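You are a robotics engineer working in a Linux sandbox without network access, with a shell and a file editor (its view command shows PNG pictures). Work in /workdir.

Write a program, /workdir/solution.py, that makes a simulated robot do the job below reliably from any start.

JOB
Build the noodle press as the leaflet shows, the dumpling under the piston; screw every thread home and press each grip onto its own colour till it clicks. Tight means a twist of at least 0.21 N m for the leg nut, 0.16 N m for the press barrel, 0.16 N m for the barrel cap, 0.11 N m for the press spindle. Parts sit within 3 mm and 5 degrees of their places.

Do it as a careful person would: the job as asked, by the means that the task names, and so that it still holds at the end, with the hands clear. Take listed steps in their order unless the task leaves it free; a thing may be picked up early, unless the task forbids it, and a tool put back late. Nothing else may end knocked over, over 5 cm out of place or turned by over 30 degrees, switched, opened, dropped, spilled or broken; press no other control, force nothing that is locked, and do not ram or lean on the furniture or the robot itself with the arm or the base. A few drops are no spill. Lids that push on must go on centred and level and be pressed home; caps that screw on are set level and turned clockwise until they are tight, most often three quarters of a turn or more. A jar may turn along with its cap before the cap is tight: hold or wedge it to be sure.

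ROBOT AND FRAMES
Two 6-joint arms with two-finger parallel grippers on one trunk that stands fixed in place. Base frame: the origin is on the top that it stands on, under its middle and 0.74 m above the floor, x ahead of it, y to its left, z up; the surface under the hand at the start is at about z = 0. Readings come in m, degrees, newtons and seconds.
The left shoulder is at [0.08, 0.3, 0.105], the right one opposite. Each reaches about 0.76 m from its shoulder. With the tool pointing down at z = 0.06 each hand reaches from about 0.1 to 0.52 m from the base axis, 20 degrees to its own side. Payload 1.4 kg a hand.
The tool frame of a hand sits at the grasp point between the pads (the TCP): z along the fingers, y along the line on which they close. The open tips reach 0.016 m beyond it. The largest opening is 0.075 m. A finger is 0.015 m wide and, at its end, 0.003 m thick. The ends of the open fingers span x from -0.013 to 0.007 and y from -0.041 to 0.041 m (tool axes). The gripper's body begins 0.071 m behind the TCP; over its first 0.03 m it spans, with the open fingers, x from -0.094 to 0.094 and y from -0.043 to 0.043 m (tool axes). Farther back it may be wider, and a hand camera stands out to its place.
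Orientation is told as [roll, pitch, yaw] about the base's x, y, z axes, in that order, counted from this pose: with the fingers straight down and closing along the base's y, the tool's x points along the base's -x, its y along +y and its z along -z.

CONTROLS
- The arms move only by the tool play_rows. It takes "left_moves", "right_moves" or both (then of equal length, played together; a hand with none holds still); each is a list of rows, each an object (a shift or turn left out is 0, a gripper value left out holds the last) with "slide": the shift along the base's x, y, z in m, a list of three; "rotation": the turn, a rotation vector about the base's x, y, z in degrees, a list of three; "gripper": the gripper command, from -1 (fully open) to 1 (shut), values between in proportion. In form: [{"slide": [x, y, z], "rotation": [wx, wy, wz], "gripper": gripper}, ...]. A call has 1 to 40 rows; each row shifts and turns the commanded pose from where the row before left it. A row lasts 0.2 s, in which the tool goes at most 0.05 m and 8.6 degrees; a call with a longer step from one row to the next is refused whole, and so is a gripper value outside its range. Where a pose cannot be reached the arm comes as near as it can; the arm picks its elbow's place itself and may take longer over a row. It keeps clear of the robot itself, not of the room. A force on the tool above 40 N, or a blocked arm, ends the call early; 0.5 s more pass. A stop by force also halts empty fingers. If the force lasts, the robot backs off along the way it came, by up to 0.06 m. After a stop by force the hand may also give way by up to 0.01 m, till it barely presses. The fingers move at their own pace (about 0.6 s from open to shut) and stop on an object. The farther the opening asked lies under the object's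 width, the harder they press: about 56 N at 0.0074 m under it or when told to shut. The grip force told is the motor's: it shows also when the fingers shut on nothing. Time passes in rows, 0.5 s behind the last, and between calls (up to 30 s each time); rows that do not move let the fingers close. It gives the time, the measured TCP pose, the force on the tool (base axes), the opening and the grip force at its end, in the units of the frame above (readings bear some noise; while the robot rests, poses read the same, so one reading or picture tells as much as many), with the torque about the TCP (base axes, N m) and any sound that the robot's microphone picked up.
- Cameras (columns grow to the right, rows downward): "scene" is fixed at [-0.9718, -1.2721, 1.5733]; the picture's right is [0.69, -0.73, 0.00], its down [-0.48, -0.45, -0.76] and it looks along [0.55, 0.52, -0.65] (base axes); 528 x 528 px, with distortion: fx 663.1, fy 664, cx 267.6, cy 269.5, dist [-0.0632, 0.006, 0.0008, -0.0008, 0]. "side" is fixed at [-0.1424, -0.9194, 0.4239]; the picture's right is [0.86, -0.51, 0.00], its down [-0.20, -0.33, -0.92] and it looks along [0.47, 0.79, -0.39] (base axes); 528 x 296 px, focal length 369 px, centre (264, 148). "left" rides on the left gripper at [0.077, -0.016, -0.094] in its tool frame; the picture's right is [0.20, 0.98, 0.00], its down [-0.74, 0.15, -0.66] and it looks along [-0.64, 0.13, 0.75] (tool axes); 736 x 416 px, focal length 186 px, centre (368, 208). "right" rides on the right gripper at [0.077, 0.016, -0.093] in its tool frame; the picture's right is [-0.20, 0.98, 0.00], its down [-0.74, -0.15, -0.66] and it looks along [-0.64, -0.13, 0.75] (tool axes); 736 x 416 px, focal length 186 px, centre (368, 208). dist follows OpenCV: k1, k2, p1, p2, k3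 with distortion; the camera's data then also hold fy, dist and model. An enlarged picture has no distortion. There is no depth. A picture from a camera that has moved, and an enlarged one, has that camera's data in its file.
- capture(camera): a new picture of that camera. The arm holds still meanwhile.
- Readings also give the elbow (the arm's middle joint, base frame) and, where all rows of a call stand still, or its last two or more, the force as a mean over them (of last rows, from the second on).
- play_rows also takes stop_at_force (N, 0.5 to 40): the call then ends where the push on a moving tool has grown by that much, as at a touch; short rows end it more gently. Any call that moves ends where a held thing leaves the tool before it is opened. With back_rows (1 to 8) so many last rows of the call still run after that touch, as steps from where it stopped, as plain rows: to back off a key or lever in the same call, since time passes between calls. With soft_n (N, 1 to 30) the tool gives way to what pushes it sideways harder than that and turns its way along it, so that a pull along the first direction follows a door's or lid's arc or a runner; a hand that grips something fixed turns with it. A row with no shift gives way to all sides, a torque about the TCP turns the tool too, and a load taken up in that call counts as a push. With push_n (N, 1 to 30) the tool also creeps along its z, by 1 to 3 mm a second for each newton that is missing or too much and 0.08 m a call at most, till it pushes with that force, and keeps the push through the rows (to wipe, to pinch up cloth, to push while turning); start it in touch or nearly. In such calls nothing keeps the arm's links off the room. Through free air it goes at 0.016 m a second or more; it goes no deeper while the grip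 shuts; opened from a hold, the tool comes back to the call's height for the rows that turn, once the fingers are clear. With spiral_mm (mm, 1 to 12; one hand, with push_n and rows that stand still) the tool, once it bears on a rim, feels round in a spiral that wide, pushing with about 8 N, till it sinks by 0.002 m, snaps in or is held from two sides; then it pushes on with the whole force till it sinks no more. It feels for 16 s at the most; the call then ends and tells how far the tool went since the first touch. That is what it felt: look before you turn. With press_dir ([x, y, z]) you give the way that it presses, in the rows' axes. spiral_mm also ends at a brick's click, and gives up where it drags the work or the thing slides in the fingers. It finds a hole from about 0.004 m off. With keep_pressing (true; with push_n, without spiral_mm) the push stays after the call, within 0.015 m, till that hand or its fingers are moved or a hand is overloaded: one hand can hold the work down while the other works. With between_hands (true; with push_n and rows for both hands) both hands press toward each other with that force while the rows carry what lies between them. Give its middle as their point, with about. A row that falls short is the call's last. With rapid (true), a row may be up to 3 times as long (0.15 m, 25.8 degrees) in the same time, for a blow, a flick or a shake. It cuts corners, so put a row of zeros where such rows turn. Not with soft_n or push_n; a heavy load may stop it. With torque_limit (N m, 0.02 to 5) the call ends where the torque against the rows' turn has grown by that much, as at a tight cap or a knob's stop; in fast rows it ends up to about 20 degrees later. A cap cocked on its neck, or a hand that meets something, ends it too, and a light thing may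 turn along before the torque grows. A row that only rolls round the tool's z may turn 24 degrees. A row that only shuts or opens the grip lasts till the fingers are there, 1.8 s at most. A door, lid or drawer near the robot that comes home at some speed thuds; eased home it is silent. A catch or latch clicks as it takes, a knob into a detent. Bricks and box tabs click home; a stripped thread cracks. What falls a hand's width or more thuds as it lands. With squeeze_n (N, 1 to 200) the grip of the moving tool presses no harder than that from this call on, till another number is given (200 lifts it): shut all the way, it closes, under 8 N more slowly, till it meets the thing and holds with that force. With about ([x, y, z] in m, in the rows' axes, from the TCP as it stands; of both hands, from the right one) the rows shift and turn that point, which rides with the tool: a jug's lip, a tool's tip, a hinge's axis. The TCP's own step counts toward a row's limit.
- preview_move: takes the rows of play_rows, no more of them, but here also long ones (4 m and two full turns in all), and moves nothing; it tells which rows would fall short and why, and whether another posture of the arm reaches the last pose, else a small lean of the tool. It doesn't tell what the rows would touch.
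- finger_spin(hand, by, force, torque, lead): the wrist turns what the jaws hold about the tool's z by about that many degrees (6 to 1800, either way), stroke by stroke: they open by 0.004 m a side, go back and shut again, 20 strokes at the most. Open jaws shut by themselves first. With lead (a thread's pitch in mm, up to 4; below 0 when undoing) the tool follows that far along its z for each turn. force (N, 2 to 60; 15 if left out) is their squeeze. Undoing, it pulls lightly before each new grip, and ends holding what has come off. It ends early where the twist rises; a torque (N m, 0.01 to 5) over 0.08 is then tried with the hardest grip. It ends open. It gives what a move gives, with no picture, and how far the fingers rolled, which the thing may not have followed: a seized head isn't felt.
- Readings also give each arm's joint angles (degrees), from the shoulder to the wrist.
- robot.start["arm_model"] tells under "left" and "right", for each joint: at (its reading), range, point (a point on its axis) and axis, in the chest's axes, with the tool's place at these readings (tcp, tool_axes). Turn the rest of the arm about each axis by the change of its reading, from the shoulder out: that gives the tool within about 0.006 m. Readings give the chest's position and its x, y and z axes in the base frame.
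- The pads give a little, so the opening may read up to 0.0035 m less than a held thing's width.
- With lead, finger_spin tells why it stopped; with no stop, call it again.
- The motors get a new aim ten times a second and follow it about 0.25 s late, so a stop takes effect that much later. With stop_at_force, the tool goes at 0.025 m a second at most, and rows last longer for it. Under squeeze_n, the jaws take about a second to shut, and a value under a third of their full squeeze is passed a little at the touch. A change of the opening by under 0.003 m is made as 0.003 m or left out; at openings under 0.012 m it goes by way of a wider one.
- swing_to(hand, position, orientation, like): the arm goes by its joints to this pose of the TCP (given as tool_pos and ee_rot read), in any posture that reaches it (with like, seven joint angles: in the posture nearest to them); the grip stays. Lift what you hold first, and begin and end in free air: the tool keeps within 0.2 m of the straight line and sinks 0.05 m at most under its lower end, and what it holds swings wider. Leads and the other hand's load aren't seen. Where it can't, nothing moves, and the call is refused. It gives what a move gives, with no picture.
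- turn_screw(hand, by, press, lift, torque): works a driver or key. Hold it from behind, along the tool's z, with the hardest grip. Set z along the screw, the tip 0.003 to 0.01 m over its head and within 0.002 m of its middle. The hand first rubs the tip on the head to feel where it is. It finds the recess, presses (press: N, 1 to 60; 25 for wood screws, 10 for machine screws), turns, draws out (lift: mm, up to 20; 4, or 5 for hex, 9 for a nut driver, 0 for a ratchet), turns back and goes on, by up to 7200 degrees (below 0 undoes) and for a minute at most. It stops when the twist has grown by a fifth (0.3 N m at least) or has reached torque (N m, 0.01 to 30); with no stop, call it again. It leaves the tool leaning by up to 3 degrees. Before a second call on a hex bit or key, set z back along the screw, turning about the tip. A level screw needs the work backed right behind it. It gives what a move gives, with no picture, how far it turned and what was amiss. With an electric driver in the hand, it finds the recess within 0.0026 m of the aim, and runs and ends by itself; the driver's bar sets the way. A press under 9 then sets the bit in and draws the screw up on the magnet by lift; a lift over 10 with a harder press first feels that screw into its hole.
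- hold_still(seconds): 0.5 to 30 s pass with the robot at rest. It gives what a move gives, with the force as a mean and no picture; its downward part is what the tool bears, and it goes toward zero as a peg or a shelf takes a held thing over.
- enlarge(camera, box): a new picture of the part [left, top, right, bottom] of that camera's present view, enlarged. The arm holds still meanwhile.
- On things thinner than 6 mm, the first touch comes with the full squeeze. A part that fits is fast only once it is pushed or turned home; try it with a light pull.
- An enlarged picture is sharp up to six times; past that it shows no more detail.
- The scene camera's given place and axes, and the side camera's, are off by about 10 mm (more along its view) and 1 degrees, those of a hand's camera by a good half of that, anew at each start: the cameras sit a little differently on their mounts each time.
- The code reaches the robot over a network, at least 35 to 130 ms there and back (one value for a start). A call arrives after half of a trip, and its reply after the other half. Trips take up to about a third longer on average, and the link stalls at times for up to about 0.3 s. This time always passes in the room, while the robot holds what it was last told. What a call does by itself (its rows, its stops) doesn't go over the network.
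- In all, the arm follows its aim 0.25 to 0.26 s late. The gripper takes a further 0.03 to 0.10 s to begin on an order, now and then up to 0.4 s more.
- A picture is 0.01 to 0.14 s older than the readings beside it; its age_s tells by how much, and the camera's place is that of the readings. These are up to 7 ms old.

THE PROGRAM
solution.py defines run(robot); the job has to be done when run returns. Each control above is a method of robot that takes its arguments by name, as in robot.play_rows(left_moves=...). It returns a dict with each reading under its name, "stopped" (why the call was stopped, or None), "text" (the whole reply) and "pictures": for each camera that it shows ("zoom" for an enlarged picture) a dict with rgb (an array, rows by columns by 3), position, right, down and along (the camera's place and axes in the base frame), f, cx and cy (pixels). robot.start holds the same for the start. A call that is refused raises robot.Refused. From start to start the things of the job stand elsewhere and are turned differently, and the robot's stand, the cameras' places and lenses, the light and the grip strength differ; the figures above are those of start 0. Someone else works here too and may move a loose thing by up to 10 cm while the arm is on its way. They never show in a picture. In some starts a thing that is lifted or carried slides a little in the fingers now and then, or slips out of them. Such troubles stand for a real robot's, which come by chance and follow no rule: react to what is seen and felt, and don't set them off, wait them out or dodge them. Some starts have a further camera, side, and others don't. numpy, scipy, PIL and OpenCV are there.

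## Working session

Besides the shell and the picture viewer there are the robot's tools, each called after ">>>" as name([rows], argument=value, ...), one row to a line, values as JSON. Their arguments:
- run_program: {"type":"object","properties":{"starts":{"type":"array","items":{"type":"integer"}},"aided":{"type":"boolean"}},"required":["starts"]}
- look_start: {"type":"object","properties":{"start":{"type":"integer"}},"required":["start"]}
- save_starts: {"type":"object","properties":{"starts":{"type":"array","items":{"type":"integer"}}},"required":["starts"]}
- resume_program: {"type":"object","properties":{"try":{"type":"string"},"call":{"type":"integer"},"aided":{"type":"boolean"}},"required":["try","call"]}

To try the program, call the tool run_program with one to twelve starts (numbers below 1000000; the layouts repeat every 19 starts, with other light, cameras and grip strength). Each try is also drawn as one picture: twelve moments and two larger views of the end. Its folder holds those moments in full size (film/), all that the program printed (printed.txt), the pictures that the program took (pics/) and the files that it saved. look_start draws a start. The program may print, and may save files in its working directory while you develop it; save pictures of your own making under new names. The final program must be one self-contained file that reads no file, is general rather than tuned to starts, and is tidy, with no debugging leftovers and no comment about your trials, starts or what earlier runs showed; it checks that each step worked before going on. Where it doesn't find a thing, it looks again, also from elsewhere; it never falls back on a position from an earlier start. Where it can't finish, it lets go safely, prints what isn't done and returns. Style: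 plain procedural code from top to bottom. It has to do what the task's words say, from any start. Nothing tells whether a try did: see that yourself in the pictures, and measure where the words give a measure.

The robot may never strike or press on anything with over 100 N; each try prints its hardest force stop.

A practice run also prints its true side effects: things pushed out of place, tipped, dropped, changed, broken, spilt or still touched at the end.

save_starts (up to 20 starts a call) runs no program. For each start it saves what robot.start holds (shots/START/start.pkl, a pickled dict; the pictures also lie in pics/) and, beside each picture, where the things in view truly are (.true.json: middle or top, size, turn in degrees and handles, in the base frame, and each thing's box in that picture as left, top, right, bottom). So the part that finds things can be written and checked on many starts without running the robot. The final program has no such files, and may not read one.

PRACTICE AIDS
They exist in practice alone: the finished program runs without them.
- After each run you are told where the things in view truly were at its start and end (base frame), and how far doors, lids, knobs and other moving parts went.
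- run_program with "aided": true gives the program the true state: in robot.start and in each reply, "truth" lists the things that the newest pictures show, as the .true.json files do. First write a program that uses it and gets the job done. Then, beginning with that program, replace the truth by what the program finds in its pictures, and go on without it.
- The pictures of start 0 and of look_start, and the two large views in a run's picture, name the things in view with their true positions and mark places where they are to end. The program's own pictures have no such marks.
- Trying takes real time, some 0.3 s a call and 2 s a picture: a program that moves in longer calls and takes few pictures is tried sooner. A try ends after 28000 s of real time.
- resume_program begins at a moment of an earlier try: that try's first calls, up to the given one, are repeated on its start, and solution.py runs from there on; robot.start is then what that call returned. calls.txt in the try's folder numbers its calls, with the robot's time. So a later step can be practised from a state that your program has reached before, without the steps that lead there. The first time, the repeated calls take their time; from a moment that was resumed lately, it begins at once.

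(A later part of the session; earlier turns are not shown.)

View /workdir/pics/a.png

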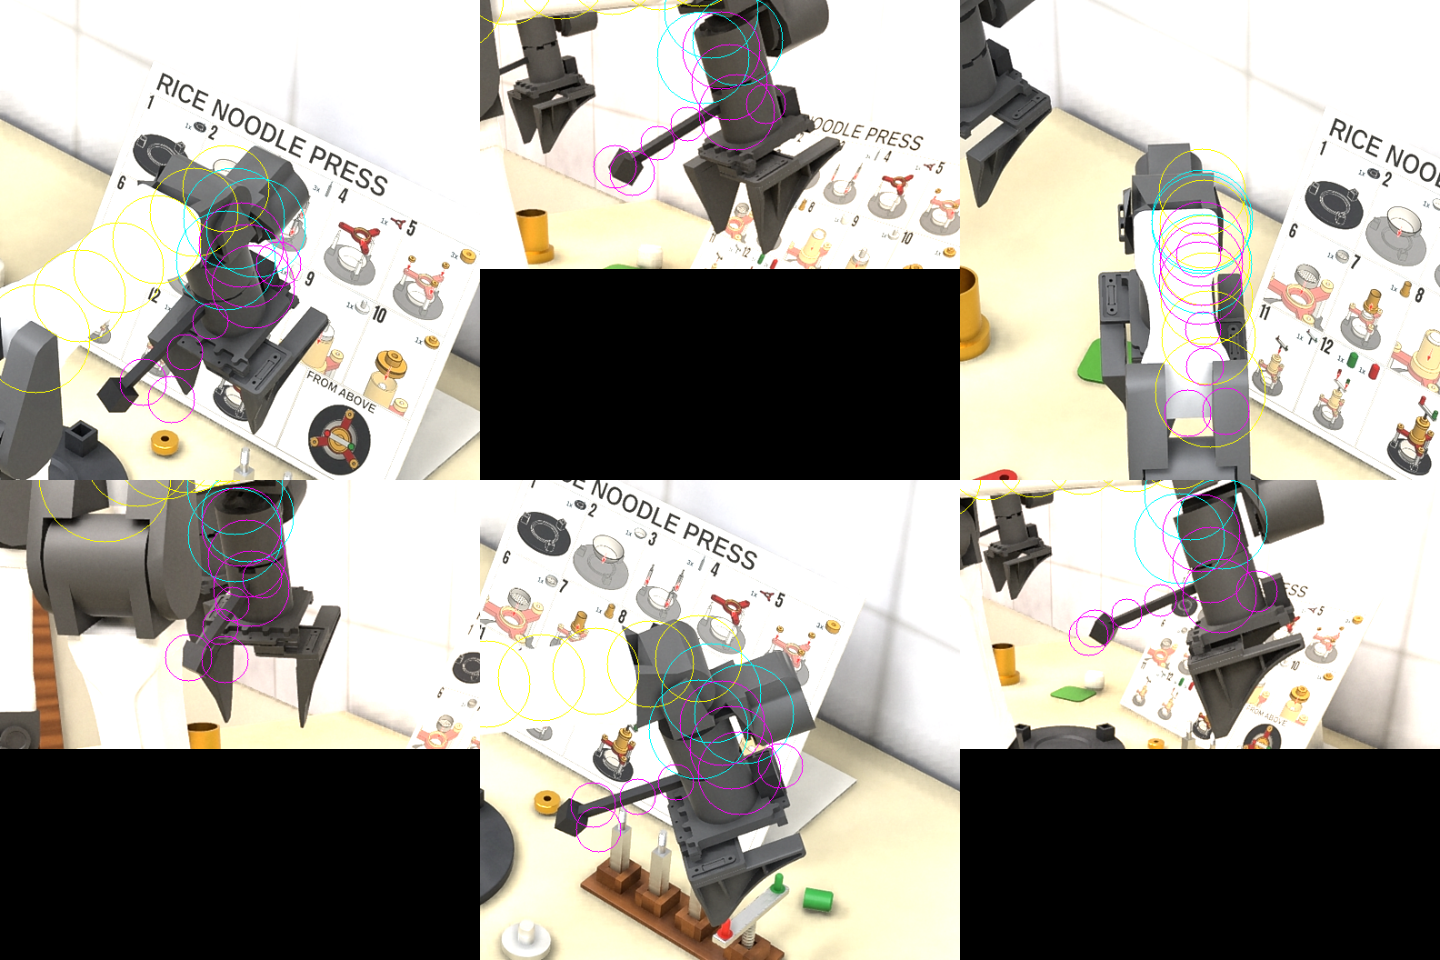

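```bash
cd /workdir; cat src/p1_arm.py src/p2_shapes.py
```

```text
"""Builds the noodle press of the leaflet with two arms and their hand cameras.

One Kalman filter holds the arms' calibration and the pose of every part. It is fed by
fitting the parts' edges in the hand cameras' pictures. Lengths are in m, angles in radians.
"""

import re

import cv2
import numpy as np
from scipy.spatial import ConvexHull
from scipy.spatial.transform import Rotation

DEG = np.pi / 180
MM = 0.001
UP = np.array([0.0, 0.0, 1.0])
SIDES = ("left", "right")
OTHER = {"left": "right", "right": "left"}
chance = np.random.default_rng(1)


# ---------------------------------------------------------------- poses

def turn(vector):
    return Rotation.from_rotvec(vector).as_matrix()


def turn_vector(axes):
    return Rotation.from_matrix(axes).as_rotvec()


def pose(position=(0, 0, 0), axes=np.eye(3)):
    position = np.asarray(position, float)
    frame = np.zeros(np.broadcast_shapes(position.shape[:-1], axes.shape[:-2]) + (4, 4))
    frame[..., :3, :3], frame[..., :3, 3], frame[..., 3, 3] = axes, position, 1
    return frame


def spin(axis, angle):
    """The turn about the x, y or z axis (0, 1, 2) as a pose."""
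    frame = np.zeros(np.shape(angle) + (4, 4)) + np.eye(4)
    a, b = (axis + 1) % 3, (axis + 2) % 3
    frame[..., a, a] = frame[..., b, b] = np.cos(angle)
    frame[..., b, a], frame[..., a, b] = np.sin(angle), -np.sin(angle)
    return frame


def raised(height):
    return pose(np.multiply.outer(height, UP))


def inverse(frame):
    axes = np.swapaxes(frame[..., :3, :3], -1, -2)
    return pose(-(axes @ frame[..., :3, 3:])[..., 0], axes)


def apply(frame, points):
    points = np.asarray(points, float)
    shift = frame[..., None, :3, 3] if points.ndim > 1 else frame[..., :3, 3]
    return points @ np.swapaxes(frame[..., :3, :3], -1, -2) + shift


def nudge(twist):
    return pose(twist[..., :3], turn(twist[..., 3:]))


def twist_of(frame):
    return np.concatenate([frame[..., :3, 3], turn_vector(frame[..., :3, :3])], axis=-1)


def adjoint(frame):
    """Carries a small motion given in the frame's own axes over to its parent's."""
    result = np.zeros((6, 6))
    result[:3, :3] = result[3:, 3:] = frame[:3, :3]
    result[:3, 3:] = np.cross(frame[:3, 3], frame[:3, :3].T).T
    return result


def between(first, last, shares):
    """Poses on the straight way from one pose to another."""
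    return first @ nudge(np.multiply.outer(shares, twist_of(inverse(first) @ last)))


def length(vectors):
    return np.linalg.norm(vectors, axis=-1)


def lean(frame):
    return np.arccos(np.clip(frame[..., 2, 2], -1, 1))


def heading(frame):
    return np.arctan2(frame[..., 1, 0], frame[..., 0, 0])


# ---------------------------------------------------------------- the arms as they are drawn

ROOT = {"left": np.array([0.06, 0.3, 0.105]), "right": np.array([0.06, -0.3, 0.105])}
LINKS = np.array([[0, 0, 0], [0.02, 0, 0], [0, 0, 0.264], [0.245, 0, 0.06], [0, 0, -0.074], [0, 0, 0]])
LINK_MASS = np.array([0, 1.4, 0.95, 0.4, 0.35, 0.6])
LINK_MIDDLE = np.array([[0, 0, 0], [0, 0, 0.132], [0.13, 0, 0.05], [0, 0, -0.06], [0, 0, -0.01], [0, 0, -0.07]])
JOINT_AXIS = (2, 1, 1, 1, 0, 2)
JOINT_LOW = np.array([-170, -86, -86, -176, -72, -116]) * DEG
JOINT_HIGH = np.array([170, 116, 83, -3, 72, 116]) * DEG
DOWNWARD = spin(1, np.pi)
WRIST_TO_TOOL = pose([-0.044, 0, -0.1663]) @ DOWNWARD
WIDEST = 0.075


def chain(joints):
    """The six links' frames and the tool's, seen from the arm's root."""
    frames = [np.eye(4)]
    for index in range(6):
        frames.append(frames[-1] @ pose(LINKS[index]) @ spin(JOINT_AXIS[index], joints[..., index]))
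    return np.stack(frames[1:] + [frames[-1] @ WRIST_TO_TOOL], axis=-3)


def solve_chain(tool):
    """The joint angles for tool poses seen from the arm's root; NaN where they are too far."""
    wrist = tool @ inverse(WRIST_TO_TOOL)
    swing = np.arctan2(wrist[..., 1, 3], wrist[..., 0, 3])
    local = spin(2, -swing) @ wrist
    pitch = np.arctan2(local[..., 0, 2], local[..., 2, 2])
    tilt = -np.arcsin(np.clip(local[..., 1, 2], -1, 1))
    roll = np.arctan2(local[..., 1, 0], local[..., 1, 1])
    out = local[..., 0, 3] - LINKS[1, 0] - LINKS[4, 2] * np.sin(pitch)
    up = local[..., 2, 3] - LINKS[4, 2] * np.cos(pitch)
    upper, fore, span = LINKS[2, 2], length(LINKS[3]), np.hypot(out, up)
    span = np.where((span > 0.08) & (span < upper + fore - 0.004), span, np.nan)
    shoulder = np.arctan2(out, up) - np.arccos((upper**2 + span**2 - fore**2) / (2 * upper * span))
    elbow = np.arccos((span**2 - upper**2 - fore**2) / (2 * upper * fore)) - np.arctan2(LINKS[3, 0], LINKS[3, 2])
    return np.stack([swing, shoulder, elbow, pitch - shoulder - elbow, tilt, roll], axis=-1)


def joint_room(joints):
    """How far the nearest joint is from its stop; below zero for what can't be reached."""
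    return np.nan_to_num(np.minimum(joints - JOINT_LOW, JOINT_HIGH - joints).min(axis=-1), nan=-9.0)


def gravity_torques(joints):
    frames = chain(joints)[..., :6, :, :]
    middles = (frames[..., :3, :3] @ LINK_MIDDLE[..., None])[..., 0] + frames[..., :3, 3]
    torques = []
    for index, axis in enumerate(JOINT_AXIS):
        lever = LINK_MASS[index:] @ (middles[..., index:, :] - frames[..., index, None, :3, 3])
        torques.append((np.cross(lever, -9.81 * UP) * frames[..., index, :3, axis]).sum(axis=-1))
    return np.stack(torques, axis=-1)


def camera_mount(side):
    mirror = 1 if side == "left" else -1
    right, along = np.array([0.2028 * mirror, 0.9792, 0]), np.array([-0.6428, 0.1332 * mirror, 0.7544])
    axes = Rotation.from_matrix(np.c_[right, np.cross(along, right), along]).as_matrix()
    return pose([0.0775, -0.016 * mirror, -0.093], axes)


# ---------------------------------------------------------------- shapes, drawn in mm

def edge(points):
    """Samples along a line of points: rows of a place and the step to the next one."""
    points = np.asarray(points, float) * MM
    return np.c_[(points[1:] + points[:-1]) / 2, np.diff(points, axis=0)]


def line(first, last):
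    return edge(np.linspace(first, last, 2 + int(3 * length(np.subtract(last, first)) ** 0.5)))


def arc(radius, height, at=(0, 0), span=(0, 360)):
    count = 2 + int(5 * (radius * (span[1] - span[0]) * DEG) ** 0.5)
    angles = np.linspace(*span, count) * DEG
    radius = radius / np.cos((angles[1] - angles[0]) / 2)
    return edge(np.c_[at[0] + radius * np.cos(angles), at[1] + radius * np.sin(angles), np.full(count, height)])


def oblong(half_x, half_y, height, at=(0, 0)):
    return [(at[0] + a * half_x, at[1] + b * half_y, height) for a, b in ((1, 1), (-1, 1), (-1, -1), (1, -1))]


def ring_of(corners):
    return [line(a, b) for a, b in zip(corners, corners[1:] + corners[:1])]


def turned(profile, rims=(), walls=(), at=(0, 0)):
    """A round piece from its (radius, height) profile; its rims and the walls above some show as edges."""
    skins = [np.array([*at, *a, *b]) * MM for a, b in zip(profile, profile[1:])]
    angles = np.arange(0, 360, 22.5) * DEG
    hull = [(at[0] + r * np.cos(a), at[1] + r * np.sin(a), z) for r, z in profile for a in angles]
    return {"skins": skins, "walls": [skins[index] for index in walls], "hulls": [np.array(hull) * MM],
            "edges": [arc(*profile[index], at) for index in rims]}


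def solid(corners):
    return {"solids": [np.array(corners) * MM], "hulls": [np.array(corners) * MM]}


def block(half_x, half_y, bottom, top, at=(0, 0), shown=""):
    low, high = oblong(half_x, half_y, bottom, at), oblong(half_x, half_y, top, at)
    edges = {"top": ring_of(high), "bottom": ring_of(low), "sides": [line(a, b) for a, b in zip(low, high)]}
    return solid(low + high) | {"edges": [one for word in shown.split() for one in edges[word]]}


def rounded_block(half_x, half_y, bottom, top, radius):
    """Of a block with rounded edges only the outline shows; its fillets are their axes' ends, outward sides and radius."""
    middle, inner = np.array([0, 0, top + bottom]) / 2, np.array([half_x, half_y, (top - bottom) / 2]) - radius
    signs = np.array([(x, y, z) for x in (-1, 1) for y in (-1, 1) for z in (-1, 1)])
    fillets = [(middle + a * inner, middle + b * inner, (a + b) / 2, radius) for a in signs for b in signs if (b - a).sum() == length(b - a) == 2]
    return solid([middle + sign * (inner + radius * axis) for sign in signs for axis in np.eye(3)]) | {"fillets": fillets}


def three_times(*pieces):
    """The pieces, drawn along x, once for each leg of the press."""
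    copies = []
    for frame in spin(2, LEG_ANGLES):
        for piece in pieces:
            copy = {key: [apply(frame, one) for one in piece.get(key, [])] for key in ("solids", "hulls")}
            copy["edges"] = [np.c_[apply(frame, one[:, :3]), apply(frame, one[:, 3:])] for one in piece.get("edges", [])]
            copy["skins"] = [np.r_[frame[:2, :2] @ one[:2], one[2:]] for one in piece.get("skins", [])]
            copies.append(copy)
    return copies


def faces_of(corners):
    return np.unique(ConvexHull(corners).equations.round(6), axis=0)


def shape(colour, repeats, *pieces):
    """A part of that colour which looks the same so many times in a turn about its z; 0 if it is round."""
    model = {key: [one for piece in pieces for one in piece.get(key, [])]
             for key in ("edges", "walls", "fillets", "skins", "solids", "hulls")}
    corners = np.unique(np.vstack(model["hulls"]).round(5), axis=0)
    middle = (corners.min(axis=0) + corners.max(axis=0)) / 2
    return model | {"colour": colour, "repeats": repeats, "corners": corners, "middle": middle,
                    "radius": length(corners - middle).max(), "girth": length(corners[:, :2]).max(),
                    "skins": np.reshape(model["skins"], (-1, 6)), "solids": [faces_of(one) for one in model["solids"]]}


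def grip_shape(colour):
    return shape(colour, 0, turned([(4.3, 20), (4.3, 0), (10, 0), (10.4, 0.5), (10.4, 26), (8.5, 28), (0, 28)], (1, 3, 4, 5), (3,)))


LEG_ANGLES = np.array([90, 210, 330]) * DEG
RACK_SLOTS = (79, 29, -21, -81)
PIN_X = {"red": -42, "green": 42}
SHAPES = {
    "base": shape(
        "dark", 3,
        turned([(99.7, 0), (99.7, 13), (98, 14), (46.4, 14), (46.4, 18), (42.3, 18), (39, 14), (0, 14)], (0, 1, 3, 4)),
        *three_times(block(11.4, 11.4, 14, 35.7, (80, 0), "top bottom sides"),
                     {"edges": ring_of(oblong(7.2, 7.2, 35.7, (80, 0)))})),
    "dish": shape("pale", 0, turned([(0, 0), (38, 0), (55.7, 28), (36, 2), (0, 2)], (1, 2), (1,))),
    "leg": shape(
        "pale", 4, block(7, 7, 0, 70.4, shown="top bottom sides"), turned([(4, 70.4), (4, 95), (3, 96), (0, 96)], (2,), (0,))),
    "plate": shape(
        "red", 3,
        turned([(20.7, 0), (39, 0), (39, 10), (31.3, 10), (31.3, 17), (27.6, 17), (27.6, 10), (20.7, 10), (20.7, 0)], (4, 5)),
        *three_times(
            block(23.5, 13, 0, 10, (56.5, 0)), turned([(13, 0), (13, 10), (5, 10), (5, 0), (13, 0)], (2,), at=(80, 0)),
            {"edges": [one for z in (0, 10) for one in (
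                arc(13, z, (80, 0), (-90, 90)), arc(39, z, span=(23, 97)),
                line((38, 13, z), (80, 13, z)), line((38, -13, z), (80, -13, z)))]})),
    "nut": shape(
        "brass", 0, turned([(4.2, 0), (8, 0), (8, 4), (13.8, 4), (13.8, 13.7), (4.2, 14), (4.2, 0)], range(6), (1, 3))),
    "die": shape("pale", 0, turned([(0, 0), (27, 0), (27, 15), (24.5, 15), (24.5, 3), (0, 3)], (1, 2, 3), (1,))),
    "barrel": shape("brass", 0, turned(
        [(31.5, 0), (35.6, 0), (35.6, 17.1), (27.5, 19.1), (27.5, 78), (24.7, 78), (24.7, 15), (31.5, 15), (31.5, 0)],
        (1, 2, 3, 4, 5), (1, 3))),
    "dumpling": shape("pale", 0, turned(
        [(0, 0), (15.8, 0), (20.2, 6), (21, 18), (20.2, 30), (15.8, 36), (0, 36)], (1, 2, 3, 4, 5), (1, 2, 3, 4))),
    "piston": shape(
        "pale", 0, turned([(0, 0), (24, 0), (24, 10), (8, 10), (8, 29), (7, 30), (0, 30)], (1, 2, 5), (1, 3))),
    "cap": shape("brass", 0, turned(
        [(28, 0), (30.7, 0.3), (30.7, 10.4), (30.7, 12.6), (29.8, 13.5), (15.5, 13.5), (15.5, 26.3), (15, 26.8), (6.2, 26.8),
         (6.2, 10), (28, 10), (28, 0)], (1, 2, 3, 5, 6, 8), (1, 5))),
    "spindle": shape(
        "pale", 1, rounded_block(52, 7.9, 52.1, 60.9, 2), turned([(0, 0), (4.8, 0), (5.8, 1.5), (5.8, 52)], (1,), (2,)),
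        *[turned([(7.4, 61.3), (3.87, 61.3), (3.87, 78.1), (3, 79), (0, 79)], (0, 3), (1,), (x, 0)) for x in PIN_X.values()]),
    "red grip": grip_shape("red"),
    "green grip": grip_shape("green"),
    "rack": shape(
        "brown", 2, block(30, 105, 0, 6, shown="top"), *[block(15.5, 15.5, 6, 28, (0, y), "top") for y in RACK_SLOTS]),
    "leaflet": shape(
        "pale", 1, solid([(x, y, z) for y in (-213, 213) for x, z in ((0, 0), (157, 266), (190, 0))]),
        {"edges": ring_of([(0, -213, 3), (0, 213, 3), (157, 213, 266), (157, -213, 266)])}),
    "pole": shape("dark", 0, turned([(47, 0), (47, 90), (22, 110), (22, 380), (80, 420), (80, 600)])),
    "mount": shape("dark", 2, block(39, 103, 0, 10)),
}
PAD = np.array([0, 0, 9 * MM])
FINGER = faces_of(np.array(
    [(x, y, z) for x, z, thick in ((7.5, 16, 3), (-7, 16, 3), (-62, -40, 18), (-62, -60, 24), (7.5, -60, 24))
     for y in (0, thick)]) * MM)


def finger_balls():
    """Balls (x, y, z, radius) that fill the finger on the tool's +y side when the hand is shut."""
    balls = []
    for z, radius in ((14, 2), (9, 2.3), (3, 3), (-5, 4), (-15, 5.5), (-28, 8), (-44, 11)):
        back = z - 21 + 1.3 * radius
        balls += [(x, radius, z, radius) for x in np.linspace(7 - radius, back, 3 + int((7 - back) / (3 * radius)))]
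    return np.array(balls + [(x, 12, -58, 13) for x in (-4, -30, -56, -82)]) * MM


FINGER_BALLS = finger_balls()
PALM_BALLS = np.array([(x, y, -75, 16) for x in (-82, -57, -32, -7) for y in (-29, 0, 29)]
                      + [(-44, 0, z, 36) for z in (-105, -135, -165)] + [(-78, 0, -98, 20)]) * MM
CAMERA_BALLS = np.array([(10, 0, -118, 16), (45, 0, -115, 16), (85, -16, -108, 20), (85, 16, -108, 20)]) * MM
ARM_BALLS = {
    0: np.array([(0, 0, -60, 55), (10, 0, 0, 55)]) * MM,
    1: np.array([(0, 0, z, 42) for z in (70, 120, 170, 220, 264)]) * MM,
    2: np.array([(20, 0, 50, 42)] + [(x, 0, 60, 36) for x in (70, 115, 160, 205, 245)]) * MM,
    3: np.array([(0, 0, -40, 42), (20, 0, -74, 42), (-20, 0, -74, 42)]) * MM,
}


def hand_balls(gap):
    finger = FINGER_BALLS + [0, gap / 2, 0, 0]
    return np.vstack([finger, finger * [1, -1, 1, 1], PALM_BALLS, CAMERA_BALLS])


def moved_balls(frames, balls):
    centres = apply(frames, balls[:, :3])
    return np.concatenate([centres, np.broadcast_to(balls[:, 3:], centres.shape[:-1] + (1,))], axis=-1)


def distance_to(model, points):
    """From points in a part's frame to its surface."""
    nearest = np.full(len(points), 9.0)
    for faces in model["solids"]:
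        nearest = np.minimum(nearest, (points @ faces[:, :3].T + faces[:, 3]).max(axis=1))
    for x, y, r0, z0, r1, z1 in model["skins"]:
        r, z = np.hypot(points[:, 0] - x, points[:, 1] - y) - r0, points[:, 2] - z0
        share = np.clip((r * (r1 - r0) + z * (z1 - z0)) / ((r1 - r0) ** 2 + (z1 - z0) ** 2), 0, 1)
        nearest = np.minimum(nearest, np.hypot(r - share * (r1 - r0), z - share * (z1 - z0)))
    return nearest


def behind_solid(faces, eye, rays, ends, swell=-0.2 * MM):
    slopes = rays @ faces[:, :3].T + 1e-12
    crossings = (swell - faces[:, 3] - faces[:, :3] @ eye) / slopes
    entry = np.where(slopes < 0, crossings, 0).max(axis=1)
    return entry < np.minimum(np.where(slopes > 0, crossings, 9).min(axis=1), ends)


def behind_part(model, eye, points):
    """Which points a part hides from the eye, all in the part's frame."""
    rays = points - eye
    ends = 1 - 1.2 * MM / length(rays)
    hidden = np.zeros(len(points), bool)
    for faces in model["solids"]:
        hidden |= behind_solid(faces, eye, rays, ends)
    with np.errstate(all="ignore"):
        for x, y, r0, z0, r1, z1 in model["skins"]:
            start = eye - [x, y, 0]
            if z0 == z1:
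                share = (z0 - start[2]) / rays[:, 2]
                r = length(start[:2] + share[:, None] * rays[:, :2])
                hidden |= (share > 0) & (share < ends) & (r >= min(r0, r1)) & (r < max(r0, r1) - 0.2 * MM)
                continue
            slope = (r1 - r0) / (z1 - z0)
            r = r0 - 0.2 * MM + slope * (start[2] - z0)
            a = rays[:, 0] ** 2 + rays[:, 1] ** 2 - (slope * rays[:, 2]) ** 2
            b = rays[:, :2] @ start[:2] - r * slope * rays[:, 2]
            root = np.sqrt(b * b - a * (start[:2] @ start[:2] - r * r))
            for share in ((-b - root) / a, (-b + root) / a):
                z = start[2] + share * rays[:, 2]
                hidden |= (share > 0) & (share < ends) & (z > min(z0, z1)) & (z < max(z0, z1))
    return hidden


def behind_balls(balls, eye, points):
    rays, offsets = points - eye, balls[:, :3] - eye
    along = rays @ offsets.T / length(rays)[:, None]
    across = length(offsets) ** 2 - along**2
    return ((along > 0) & (along < length(rays)[:, None]) & (across < balls[:, 3] ** 2)).any(axis=1)


def outline(model, eye):
    """The edge samples of a part as seen from the eye, and the number of the edge that each lies on."""
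    edges = list(model["edges"])
    for x, y, r0, z0, r1, z1 in model["walls"]:
        cosine = (r0 + (r1 - r0) / (z1 - z0) * (eye[2] - z0)) / np.hypot(eye[0] - x, eye[1] - y)
        if abs(cosine) < 0.999:
            for angle in np.arctan2(eye[1] - y, eye[0] - x) + np.arccos(cosine) * np.array([-1, 1]):
                ends = [np.array([x + r * np.cos(angle), y + r * np.sin(angle), z]) / MM for r, z in ((r0, z0), (r1, z1))]
                edges.append(line(*ends))
    for first, last, outward, radius in model["fillets"]:
        normal = np.cross(last - first, eye / MM - first)
        normal *= radius * np.sign(normal @ outward) / length(normal)
        if (normal * outward).min() >= 0:
            edges.append(line(first + normal, last + normal))
    return np.vstack(edges), np.repeat(np.arange(len(edges)), [len(one) for one in edges])
```

```bash
cd /workdir; cat src/p3_belief.py src/p4_sight.py
```

```text
# ---------------------------------------------------------------- what is believed

SLOTS = 36
DRIFT = np.array([0.45 * MM] * 3 + [0.1 * DEG] * 3)
FIXED = np.full(6, 1e-6)
belief = {"value": {}, "parent": {}, "slot": {}, "cover": np.zeros((6 * SLOTS, 6 * SLOTS))}
parts = {}
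arms = {side: {} for side in SIDES}


def spread(sideways, upward, tilt, yaw):
    """Standard deviations of a pose along and about its own axes, given in mm and degrees."""
    return np.array([sideways * MM, sideways * MM, upward * MM, tilt * DEG, tilt * DEG, yaw * DEG])


def slot(name):
    first = 6 * belief["slot"].setdefault(name, len(belief["slot"]))
    return slice(first, first + 6)


def believe(name, value, deviations, parent=None):
    """Sets a pose, or six numbers, afresh."""
    belief["value"][name], belief["parent"][name] = value, parent
    cover, own = belief["cover"], slot(name)
    cover[own, :] = cover[:, own] = 0
    cover[own, own] = np.diag(np.square(deviations))


def doubt(name, deviations, at=np.eye(4)):
    """Allows for a part having moved by about so much along and about the axes of a frame that is given in its own."""
    belief["cover"][slot(name), slot(name)] += adjoint(at) @ np.diag(np.square(deviations)) @ adjoint(at).T


def loosen(name, deviations):
    """The same along the axes of what holds the part: in a hand it swings about the pads, on the table about its middle."""
    holder, frame = belief["parent"][name], inverse(belief["value"][name])
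    doubt(name, deviations, frame @ pose(PAD) if holder in SIDES else pose(parts[name]["middle"] * (holder is None), frame[:3, :3]))


def turn_round(name):
    """Swaps the two ends of a part, or of the spindle's bar."""
    span = 70.4 * MM if kind_of(name) == "leg" else 2 * parts[name]["middle"][2]
    flip = spin(2, np.pi) if name == "spindle" else raised(span) @ DOWNWARD
    change = np.eye(6 * SLOTS)
    change[slot(name), slot(name)] = adjoint(inverse(flip))
    belief["value"][name], belief["cover"] = belief["value"][name] @ flip, change @ belief["cover"] @ change.T


def doubt_arm(side):
    """Forgets an arm's calibration, but for its joints' offsets as a first guess."""
    unknown = {
        "root": (pose(ROOT[side]), spread(8, 6, 0.6, 1)),
        "offsets": (belief["value"].get(side + " offsets", np.zeros(6)) * [0, 0, 0, 1, 1, 0], np.array([1, 1, 1.5, 3, 3, 3]) * DEG),
        "sag": (np.array([0, 0.05, 0.05, 0.4, 0.4, 0]) * DEG, np.array([0, 0.06, 0.08, 0.3, 0.3, 0.3]) * DEG),
        "play": (np.zeros(6), np.array([0.05, 0.1, 0.1, 0.1, 0.1, 0.1]) * DEG),
        "drift": (np.eye(4), DRIFT),
        "camera": (camera_mount(side), spread(4, 4, 0.5, 0.5)),
    }
    for key, (value, deviations) in unknown.items():
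        believe(f"{side} {key}", value, deviations, side if key == "camera" else None)


def note_joints(side, joints):
    """The part of the arm's error that no model explains is renewed as the arm moves."""
    arm, own = arms[side], slot(side + " drift")
    step = joints - arm.get("joints", joints)
    kept = np.exp(-length(step) / 0.7)
    belief["value"][side + " drift"] = nudge(kept * twist_of(belief["value"][side + " drift"]))
    belief["cover"][own, :] *= kept
    belief["cover"][:, own] *= kept
    doubt(side + " drift", DRIFT * np.sqrt(1 - kept**2))
    arm["joints"], arm["slack"] = joints, np.clip(arm.get("slack", 0) + step / (0.15 * DEG), -1, 1)


def error_terms(side, joints):
    torques = gravity_torques(joints)
    loaded = np.where([0, 1, 1, 1, 1, 0], np.tanh(torques / 0.05), arms[side]["slack"])
    return {"offsets": np.ones(6), "sag": torques, "play": loaded}


def joint_errors(side, joints):
    return sum(belief["value"][f"{side} {key}"] * term for key, term in error_terms(side, joints).items())


def true_chain(side, joints):
    """Where the links and the tool truly are when the joints read so."""
    frames = belief["value"][side + " root"] @ chain(joints + joint_errors(side, joints))
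    frames[..., 6, :, :] = frames[..., 6, :, :] @ belief["value"][side + " drift"]
    return frames


def joints_for(side, tool):
    """The joint readings at which the tool is truly at these poses."""
    value = belief["value"]
    joints = solve_chain(inverse(value[side + " root"]) @ tool @ inverse(value[side + " drift"]))
    outward = joints[..., :1] * np.sign(ROOT[side][1])
    return np.where(outward < 140 * DEG, joints - joint_errors(side, joints - joint_errors(side, joints)), np.nan)


def where(name):
    """The pose of a part, a camera or (by its side) a tool in the world, whose z is 0 on the table."""
    if name is None:
        return np.eye(4)
    if name in SIDES:
        return true_chain(name, arms[name]["joints"])[6]
    return where(belief["parent"][name]) @ belief["value"][name]


def sensitivity(name):
    """How that pose moves in the world with each number of the belief."""
    result = np.zeros((6, 6 * SLOTS))
    if name in SIDES:
        joints = arms[name]["joints"]
        frames = true_chain(name, joints)
        axes = np.array([adjoint(frame)[:, 3 + axis] for frame, axis in zip(frames, JOINT_AXIS)]).T
        for key, term in error_terms(name, joints).items():
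            result[:, slot(f"{name} {key}")] = axes * term
        result[:, slot(name + " root")] = adjoint(belief["value"][name + " root"])
        result[:, slot(name + " drift")] = adjoint(frames[6])
    elif name is not None:
        result = sensitivity(belief["parent"][name])
        result[:, slot(name)] = adjoint(where(name))
    return result


def relative_sensitivity(name, reference):
    return adjoint(inverse(where(name))) @ (sensitivity(name) - sensitivity(reference))


def deviations_of(name, reference=None):
    rows = relative_sensitivity(name, reference)
    return np.sqrt(np.abs(np.diag(rows @ belief["cover"] @ rows.T)))


def absorb(rows, root, found, left_over):
    """Takes in that a pose, whose spread was root @ root.T, is at root @ found with a spread left over."""
    gain = np.linalg.solve(root, rows @ belief["cover"]).T
    belief["cover"] -= gain @ (np.eye(len(found)) - left_over) @ gain.T
    change = gain @ found
    for name, value in belief["value"].items():
        belief["value"][name] = value + change[slot(name)] if value.ndim == 1 else value @ nudge(change[slot(name)])


def constrain(name, reference, wanted, deviations, at=np.eye(4)):
    """Takes in that a part has this pose in the reference's frame, give or take deviations at a frame of the part."""
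    rows = adjoint(inverse(at)) @ relative_sensitivity(name, reference)
    root = np.linalg.cholesky(rows @ belief["cover"] @ rows.T + np.diag(np.square(deviations)))
    miss = twist_of(inverse(where(name) @ at) @ where(reference) @ wanted @ at)
    absorb(rows, root, np.linalg.solve(root, miss), np.zeros((6, 6)))


def attach(name, parent):
    """From now on the part moves with this parent."""
    change = np.eye(6 * SLOTS)
    change[slot(name)] = relative_sensitivity(name, parent)
    belief["value"][name], belief["parent"][name] = inverse(where(parent)) @ where(name), parent
    belief["cover"] = change @ belief["cover"] @ change.T


def kind_of(name):
    return name.rstrip(" 123")


def add_part(name, frame, deviations, parent=None):
    parts[name] = SHAPES[kind_of(name)]
    believe(name, frame, deviations, parent)


def middle_of(name):
    return apply(where(name), parts[name]["middle"])


def arm_balls(side, joints, gap, links=(0, 1, 2, 3)):
    frames = true_chain(side, joints)
    balls = [moved_balls(frames[..., 6, :, :], hand_balls(gap))]
    return np.concatenate(balls + [moved_balls(frames[..., link, :, :], ARM_BALLS[link]) for link in links], axis=-2)


# ---------------------------------------------------------------- fitting parts to pictures

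EDGE_WAYS = 8


def hues(rgb):
    """For each pixel: how much redder than green, greener than blue and how bright it is."""
    red, green, blue = np.moveaxis(np.log(cv2.GaussianBlur(rgb, (0, 0), 0.8).astype(np.float32) + 6), -1, 0)
    return np.dstack([red - green, green - blue, (red + green + blue) / 3])


def colour_masks(rgb, table):
    warm, yellow, bright = np.moveaxis(hues(rgb) - table, -1, 0)
    red, green = (warm > 0.35) & (yellow < 0.08), warm < -0.3
    brown = (warm > 0.3) & (yellow < 1.3 * warm) & ~red
    brass = (yellow > 0.4) & ~brown & ~green
    strong = red | green | brown | brass
    dark = (bright < -0.7) & (yellow < 0) & ~strong
    return {"red": red, "green": green, "brown": brown, "brass": brass, "dark": dark, "warm": red | brown | brass,
            "pale": ((yellow < -0.08) | dark | (bright > 0.3)) & ~strong, "shiny": red | brown | brass | (bright < -1.2)}


def edge_maps(edges, angle):
    """For each direction, the distance from every pixel to an edge that runs so."""
    running_so = [edges & (np.cos(2 * (angle - way)) > 0.7) for way in np.arange(EDGE_WAYS) * np.pi / EDGE_WAYS]
    return np.minimum([cv2.distanceTransform((~one).astype(np.uint8), cv2.DIST_L2, 3) for one in running_so], 99)


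def prepare(side, shot):
    """A picture with its colours and edges."""
    image = cv2.GaussianBlur(np.log(shot["rgb"].astype(np.float32) + 25), (0, 0), 0.8)
    dx, dy = (cv2.Sobel(image, cv2.CV_32F, *order, scale=1 / 8) for order in ((1, 0), (0, 1)))
    xx, xy, yy = ((a * b).mean(axis=2) for a, b in ((dx, dx), (dx, dy), (dy, dy)))
    strength, angle = np.sqrt(xx + yy), 0.5 * np.arctan2(2 * xy, xx - yy)
    faint = max(0.012, 2.5 * np.median(strength))
    gradient = [(1000 * strength * f(angle)).astype(np.int16) for f in (np.cos, np.sin)]
    edges = cv2.Canny(*gradient, 1000 * faint, 1500 * faint, L2gradient=True) > 0
    return {"side": side, "rgb": shot["rgb"], "image": image, "faint": faint, "edges": edges, "angle": angle,
            "distances": edge_maps(edges, angle), "masks": colour_masks(shot["rgb"], arms[side]["table"]),
            "f": shot["f"], "centre": np.array([shot["cx"], shot["cy"]]) - 0.5, "size": np.array(image.shape[1::-1])}


def pixels_of(picture, seen):
    """Where points given in the camera's frame show."""
    return picture["f"] * seen[..., :2] / np.maximum(seen[..., 2:], 1e-3) + picture["centre"]


def inside(picture, pixels, border=3):
    return ((pixels > border) & (pixels < picture["size"] - 1 - border)).all(axis=-1)


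def hidden_by_robot(side, eye, points):
    hidden = np.zeros(len(points), bool)
    for arm in SIDES:
        balls = arm_balls(arm, arms[arm]["joints"], arms[arm]["gap"])[2 * len(FINGER_BALLS):]
        hidden |= behind_balls(balls[length(balls[:, :3] - eye) > balls[:, 3] + 0.03], eye, points)
        for mirror in (1, -1):
            into = pose([0, -arms[arm]["gap"] / 2, 0]) @ np.diag([1, mirror, 1, 1]) @ inverse(where(arm))
            start = apply(into, eye)
            hidden |= behind_solid(FINGER, start, apply(into, points) - start, 0.995, 1.0 * MM)
    return hidden


def hidden_by_parts(eye, points, skip=()):
    hidden = np.zeros(len(points), bool)
    for name, model in parts.items():
        frame = where(name)
        ball = np.r_[apply(frame, model["middle"]), model["radius"]]
        behind = behind_balls(ball[None], eye, eye + 9 * (points - eye)) & ~hidden
        if name not in skip and behind.any():
            hidden[behind] = behind_part(model, apply(inverse(frame), eye), apply(inverse(frame), points[behind]))
    return hidden


def soft_edges(samples, pixels):
    """Of the dumpling's edges only its outline and its flat ends show."""
    sides = ConvexHull(pixels).equations
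    outermost = (pixels @ sides[:, :2].T + sides[:, 2]).max(axis=1) > -0.005 * np.ptp(pixels, axis=0).max()
    return outermost | (np.abs(samples[:, 2] - 18 * MM) > 17.9 * MM)


def squashed(name, samples):
    """The dumpling's edge samples as the fingers flatten it, if they hold it."""
    if belief["parent"][name] not in SIDES:
        return samples
    closing = belief["value"][name][1, :3]
    lost = 1 - min((arms[belief["parent"][name]]["gap"] + MM) / 0.042, 1)
    return samples - lost * np.outer((samples[:, :3] - parts[name]["middle"]) @ closing, np.r_[closing, 0, 0, 0])


def visible_edges(name, picture):
    frame, camera = where(name), where(picture["side"] + " camera")
    samples, numbers = outline(parts[name], apply(inverse(frame), camera[:3, 3]))
    points = apply(frame, samples[:, :3])
    pixels = pixels_of(picture, apply(inverse(camera), points))
    shown = inside(picture, pixels)
    if name == "dumpling" and shown.any():
        shown &= soft_edges(samples, pixels)
        samples = squashed(name, samples)
    if shown.any():
        shown[shown] = ~(hidden_by_robot(picture["side"], camera[:3, 3], apply(frame, samples[shown, :3]))
                         | hidden_by_parts(camera[:3, 3], points[shown]))
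    return samples[shown], np.unique(numbers[shown], return_inverse=True)[1]


def project_edges(picture, frame, samples):
    """The samples' pixels, normals, spacing, pixels a metre, and how they move along the normals with the pose."""
    seen, steps = apply(frame, samples[:, :3]), samples[:, 3:] @ frame[:3, :3].T
    slants, scale = seen[:, :2] / seen[:, 2:], picture["f"] / seen[:, 2]
    steps = (steps[:, :2] - slants * steps[:, 2:]) * scale[:, None]
    spacing = length(steps) + 1e-9
    normals = np.c_[-steps[:, 1], steps[:, 0]] / spacing[:, None]
    pushes = (np.c_[normals, -(normals * slants).sum(axis=1)] * scale[:, None]) @ frame[:3, :3]
    return pixels_of(picture, seen), normals, spacing, scale, np.c_[pushes, np.cross(samples[:, :3], pushes)]


def spots_of(picture, pixels):
    spots = np.clip(np.round(pixels).astype(int), 0, picture["size"] - 1)
    return spots[..., 1], spots[..., 0]


def colour_distances(picture, colour):
    """How far each pixel lies off that colour; pale things mirror the room, so any colour may be theirs."""
    if colour == "pale":
        return np.zeros(picture["size"][::-1], np.float32)
    mask = picture["masks"][{"green": "green", "dark": "pale", "brass": "shiny"}.get(colour, "warm")]
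    return np.clip(cv2.distanceTransform((~mask).astype(np.uint8), cv2.DIST_L2, 3) - 2, 0, 99)


def edge_distances(picture, pixels, normals, off_colour):
    ways = np.round(np.arctan2(normals[:, 1], normals[:, 0]) * EDGE_WAYS / np.pi).astype(int) % EDGE_WAYS
    spots = spots_of(picture, pixels)
    return np.where(inside(picture, pixels, 0), picture["distances"][(ways, *spots)] + off_colour[spots], 99)


def nearest_edges(picture, pixels, normals, width):
    """The offset along each normal to the likeliest edge, and that edge's strength."""
    offsets = np.arange(-int(2.5 * width) - 3, int(2.5 * width) + 4)
    profiles = 0
    for aside in (-1.2, 0, 1.2):
        spots = (pixels + aside * normals[:, ::-1] * [1, -1])[:, None] + offsets[:, None] * normals[:, None]
        profiles = profiles + cv2.remap(picture["image"], spots.astype(np.float32), None, cv2.INTER_LINEAR,
                                        borderMode=cv2.BORDER_REPLICATE) / 3
    slopes = np.sqrt((((profiles[:, 2:] - profiles[:, :-2]) / 2) ** 2).mean(axis=2))
    before, peak, after = slopes[:, :-2], slopes[:, 1:-1], slopes[:, 2:]
    real = (peak >= before) & (peak > after) & (peak > 0.7 * picture["faint"])
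    scores = real * np.minimum(peak, 0.08) ** 0.7 * np.exp(-0.5 * (offsets[2:-2] / width) ** 2)
    best = np.arange(len(pixels)), scores.argmax(axis=1)
    shift = 0.5 * (before - after)[best] / np.minimum((before - 2 * peak + after)[best], -1e-9)
    return offsets[2:-2][best[1]] + np.clip(shift, -0.5, 0.5), (peak * real)[best]


def search_edges(picture, frame, samples, root, off_colour):
    """The pose, as a multiple of its spread, that lays most samples on edges."""
    samples = samples[::1 + len(samples) // 160]
    _, normals, spacing, scale, moves = project_edges(picture, frame, samples)
    weights = np.minimum(spacing, 6) / np.minimum(spacing, 6).sum()
    finest = max(1.0, 0.15 * MM * scale.mean())
    best, width = np.zeros(6), 1.5 * np.eye(6)
    for _ in range(12):
        reach = np.sqrt(weights @ length(moves @ root @ width) ** 2)
        if reach < finest:
            break
        tries = best + np.vstack([np.zeros(6), chance.normal(size=(500, 6))]) @ width.T
        pixels = pixels_of(picture, apply(frame @ nudge(tries @ root.T), samples[:, :3]))
        near = max(finest, reach / 6)
        scores = 1 / (1 + (edge_distances(picture, pixels, normals, off_colour) / near) ** 2) @ weights
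        scores -= 0.5 * (off_colour[spots_of(picture, pixels)] > near) @ weights + 0.004 * length(tries) ** 2
        elite = tries[np.argsort(-scores)[:20]]
        best = elite[0]
        width = np.linalg.cholesky(0.7 * np.cov(elite.T) + 0.08 * width @ width.T)
    return best


def fit(name, picture):
    """Fits a part's edges to the picture within its present doubt; None where too little of it shows."""
    camera = picture["side"] + " camera"
    samples, numbers = visible_edges(name, picture)
    if len(samples) < 20:
        return None
    frame, rows = inverse(where(camera)) @ where(name), relative_sensitivity(name, camera)
    if np.minimum(project_edges(picture, frame, samples)[2], 6).sum() < 50:
        return None
    blur = (0.4 if name == "dumpling" else 0.05) * MM + 0.1 * length(frame[:3, 3]) / picture["f"]
    floor = np.repeat([blur, blur / parts[name]["radius"]], 3)
    depth = np.r_[inverse(frame)[:3, 3] - parts[name]["middle"], 0, 0, 0] * 0.25 * MM / parts[name]["girth"]
    root = np.linalg.cholesky(rows @ belief["cover"] @ rows.T + np.diag(floor**2) + np.outer(depth, depth))
    off_colour = colour_distances(picture, parts[name]["colour"])
    found = np.r_[search_edges(picture, frame, samples, root, off_colour), np.zeros(numbers.max() + 1)]
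    for width in (3.0, 2.2, 1.7, 1.3, 1.3):
        pixels, normals, spacing, scale, moves = project_edges(picture, frame @ nudge(root @ found[:6]), samples)
        near = max(1.0, 0.17 * MM * scale.mean())
        offsets, strengths = nearest_edges(picture, pixels, normals, width * near)
        strengths *= off_colour[spots_of(picture, pixels + offsets[:, None] * normals)] < near
        biases = np.eye(numbers.max() + 1)[numbers] * (0.15 * MM * scale + 0.1)[:, None]
        misses = offsets - biases @ found[6:]
        shown = np.minimum(spacing, 6) * inside(picture, pixels)
        weights = shown / 6 * np.minimum(strengths / 0.05, 1) / (1 + (misses / (0.5 * width * near)) ** 2) ** 2
        design = np.c_[moves @ root, biases]
        weighted = design.T * weights / (0.6 * near) ** 2
        cover = np.linalg.inv(weighted @ design + np.eye(len(found)))
        found = cover @ weighted @ (misses + design @ found)
    match = shown @ ((strengths > picture["faint"]) & (np.abs(offsets) < 1.2 * near)) / (shown.sum() + 1e-9)
    return {"match": match, "surprise": length(found[:6]), "extent": shown.sum(), "change": root @ found[:6],
            "update": (rows, root, found[:6], cover[:6, :6])}


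def best_fit(name, picture, tries=3):
    return max(filter(None, (fit(name, picture) for _ in range(tries))), key=lambda result: result["match"], default=None)


def fit_loosely(name, picture, deviations, turns=(np.eye(4),) * 3):
    """A fit that allows for the part, or the whole press, having shifted; "start" tells the belief that it needs."""
    value, cover, results = belief["value"][name], belief["cover"], []
    for turned_so in turns:
        belief["value"][name], belief["cover"] = turned_so @ value, cover.copy()
        loosen(name, deviations)
        if name in rig["done"] and parts[name]["radius"] > 0.03:
            loosen("base", spread(2.5, 0, 0, 1))
        result = fit(name, picture)
        results += [result | {"start": (belief["value"][name], belief["cover"])}] if result else []
    belief["value"][name], belief["cover"] = value, cover
    return max(results, key=lambda result: result["match"], default=None)


def shifts_of(name):
    """How a part may have moved unseen on what holds it, each with the match under which that is suspected."""
    holder, angles = belief["parent"][name], np.linspace(-36, 36, 6) * DEG
    shifts = [(0.6, spread(2, 2, 2, 2) if holder else spread(3, 0.3, 0.3, 1.5))]
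    if holder in SIDES:
        slid = np.array([4 * MM, 0.5 * MM, 4 * MM, 1 * DEG, 6 * DEG, 1 * DEG])
        shifts.append((0.8, slid, pose(PAD) @ spin(1, angles) @ pose(-PAD)))
    if holder == "cap":
        shifts.append((0.5, spread(0.5, 0.5, 0.5, 6), spin(2, 1.3 * angles)))
    return shifts


def track(name, picture):
    """Corrects the belief by one part in one picture and tells how well it matched; None if it doesn't show."""
    unsure = deviations_of(name, picture["side"] + " camera")[:3].max() > 2 * MM
    result = best_fit(name, picture, 4 if unsure else 1)
    if result is None:
        return None
    for suspect, *shift in shifts_of(name):
        if (result["match"] < suspect or result["surprise"] > 4.5) and result["extent"] > 150:
            loose = fit_loosely(name, picture, *shift)
            needed = result["match"] + (0.12 if result["surprise"] < 4.5 else -0.03)
            if loose and loose["match"] > max(needed, 0.5) and loose["extent"] > 0.7 * result["extent"]:
                result, (belief["value"][name], belief["cover"]) = loose, loose["start"]
    if result["match"] > (0.4 if result["extent"] > 200 else 0.6) and result["surprise"] < 5.5:
        absorb(*result["update"])
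    if name == "base":
        rig["base astray"] = result["match"] < 0.2 and result["extent"] > 300
    return result["match"]


def track_all(picture, first=()):
    """Tracks the named parts, then the others from the largest in the picture down."""
    eye = where(picture["side"] + " camera")[:3, 3]
    others = [name for name in parts if parts[name]["edges"] and name not in first]
    others.sort(key=lambda name: (name in ("leaflet", "rack"), length(middle_of(name) - eye) / parts[name]["radius"]))
    return {name: track(name, picture) for name in [*first, *others]}
```

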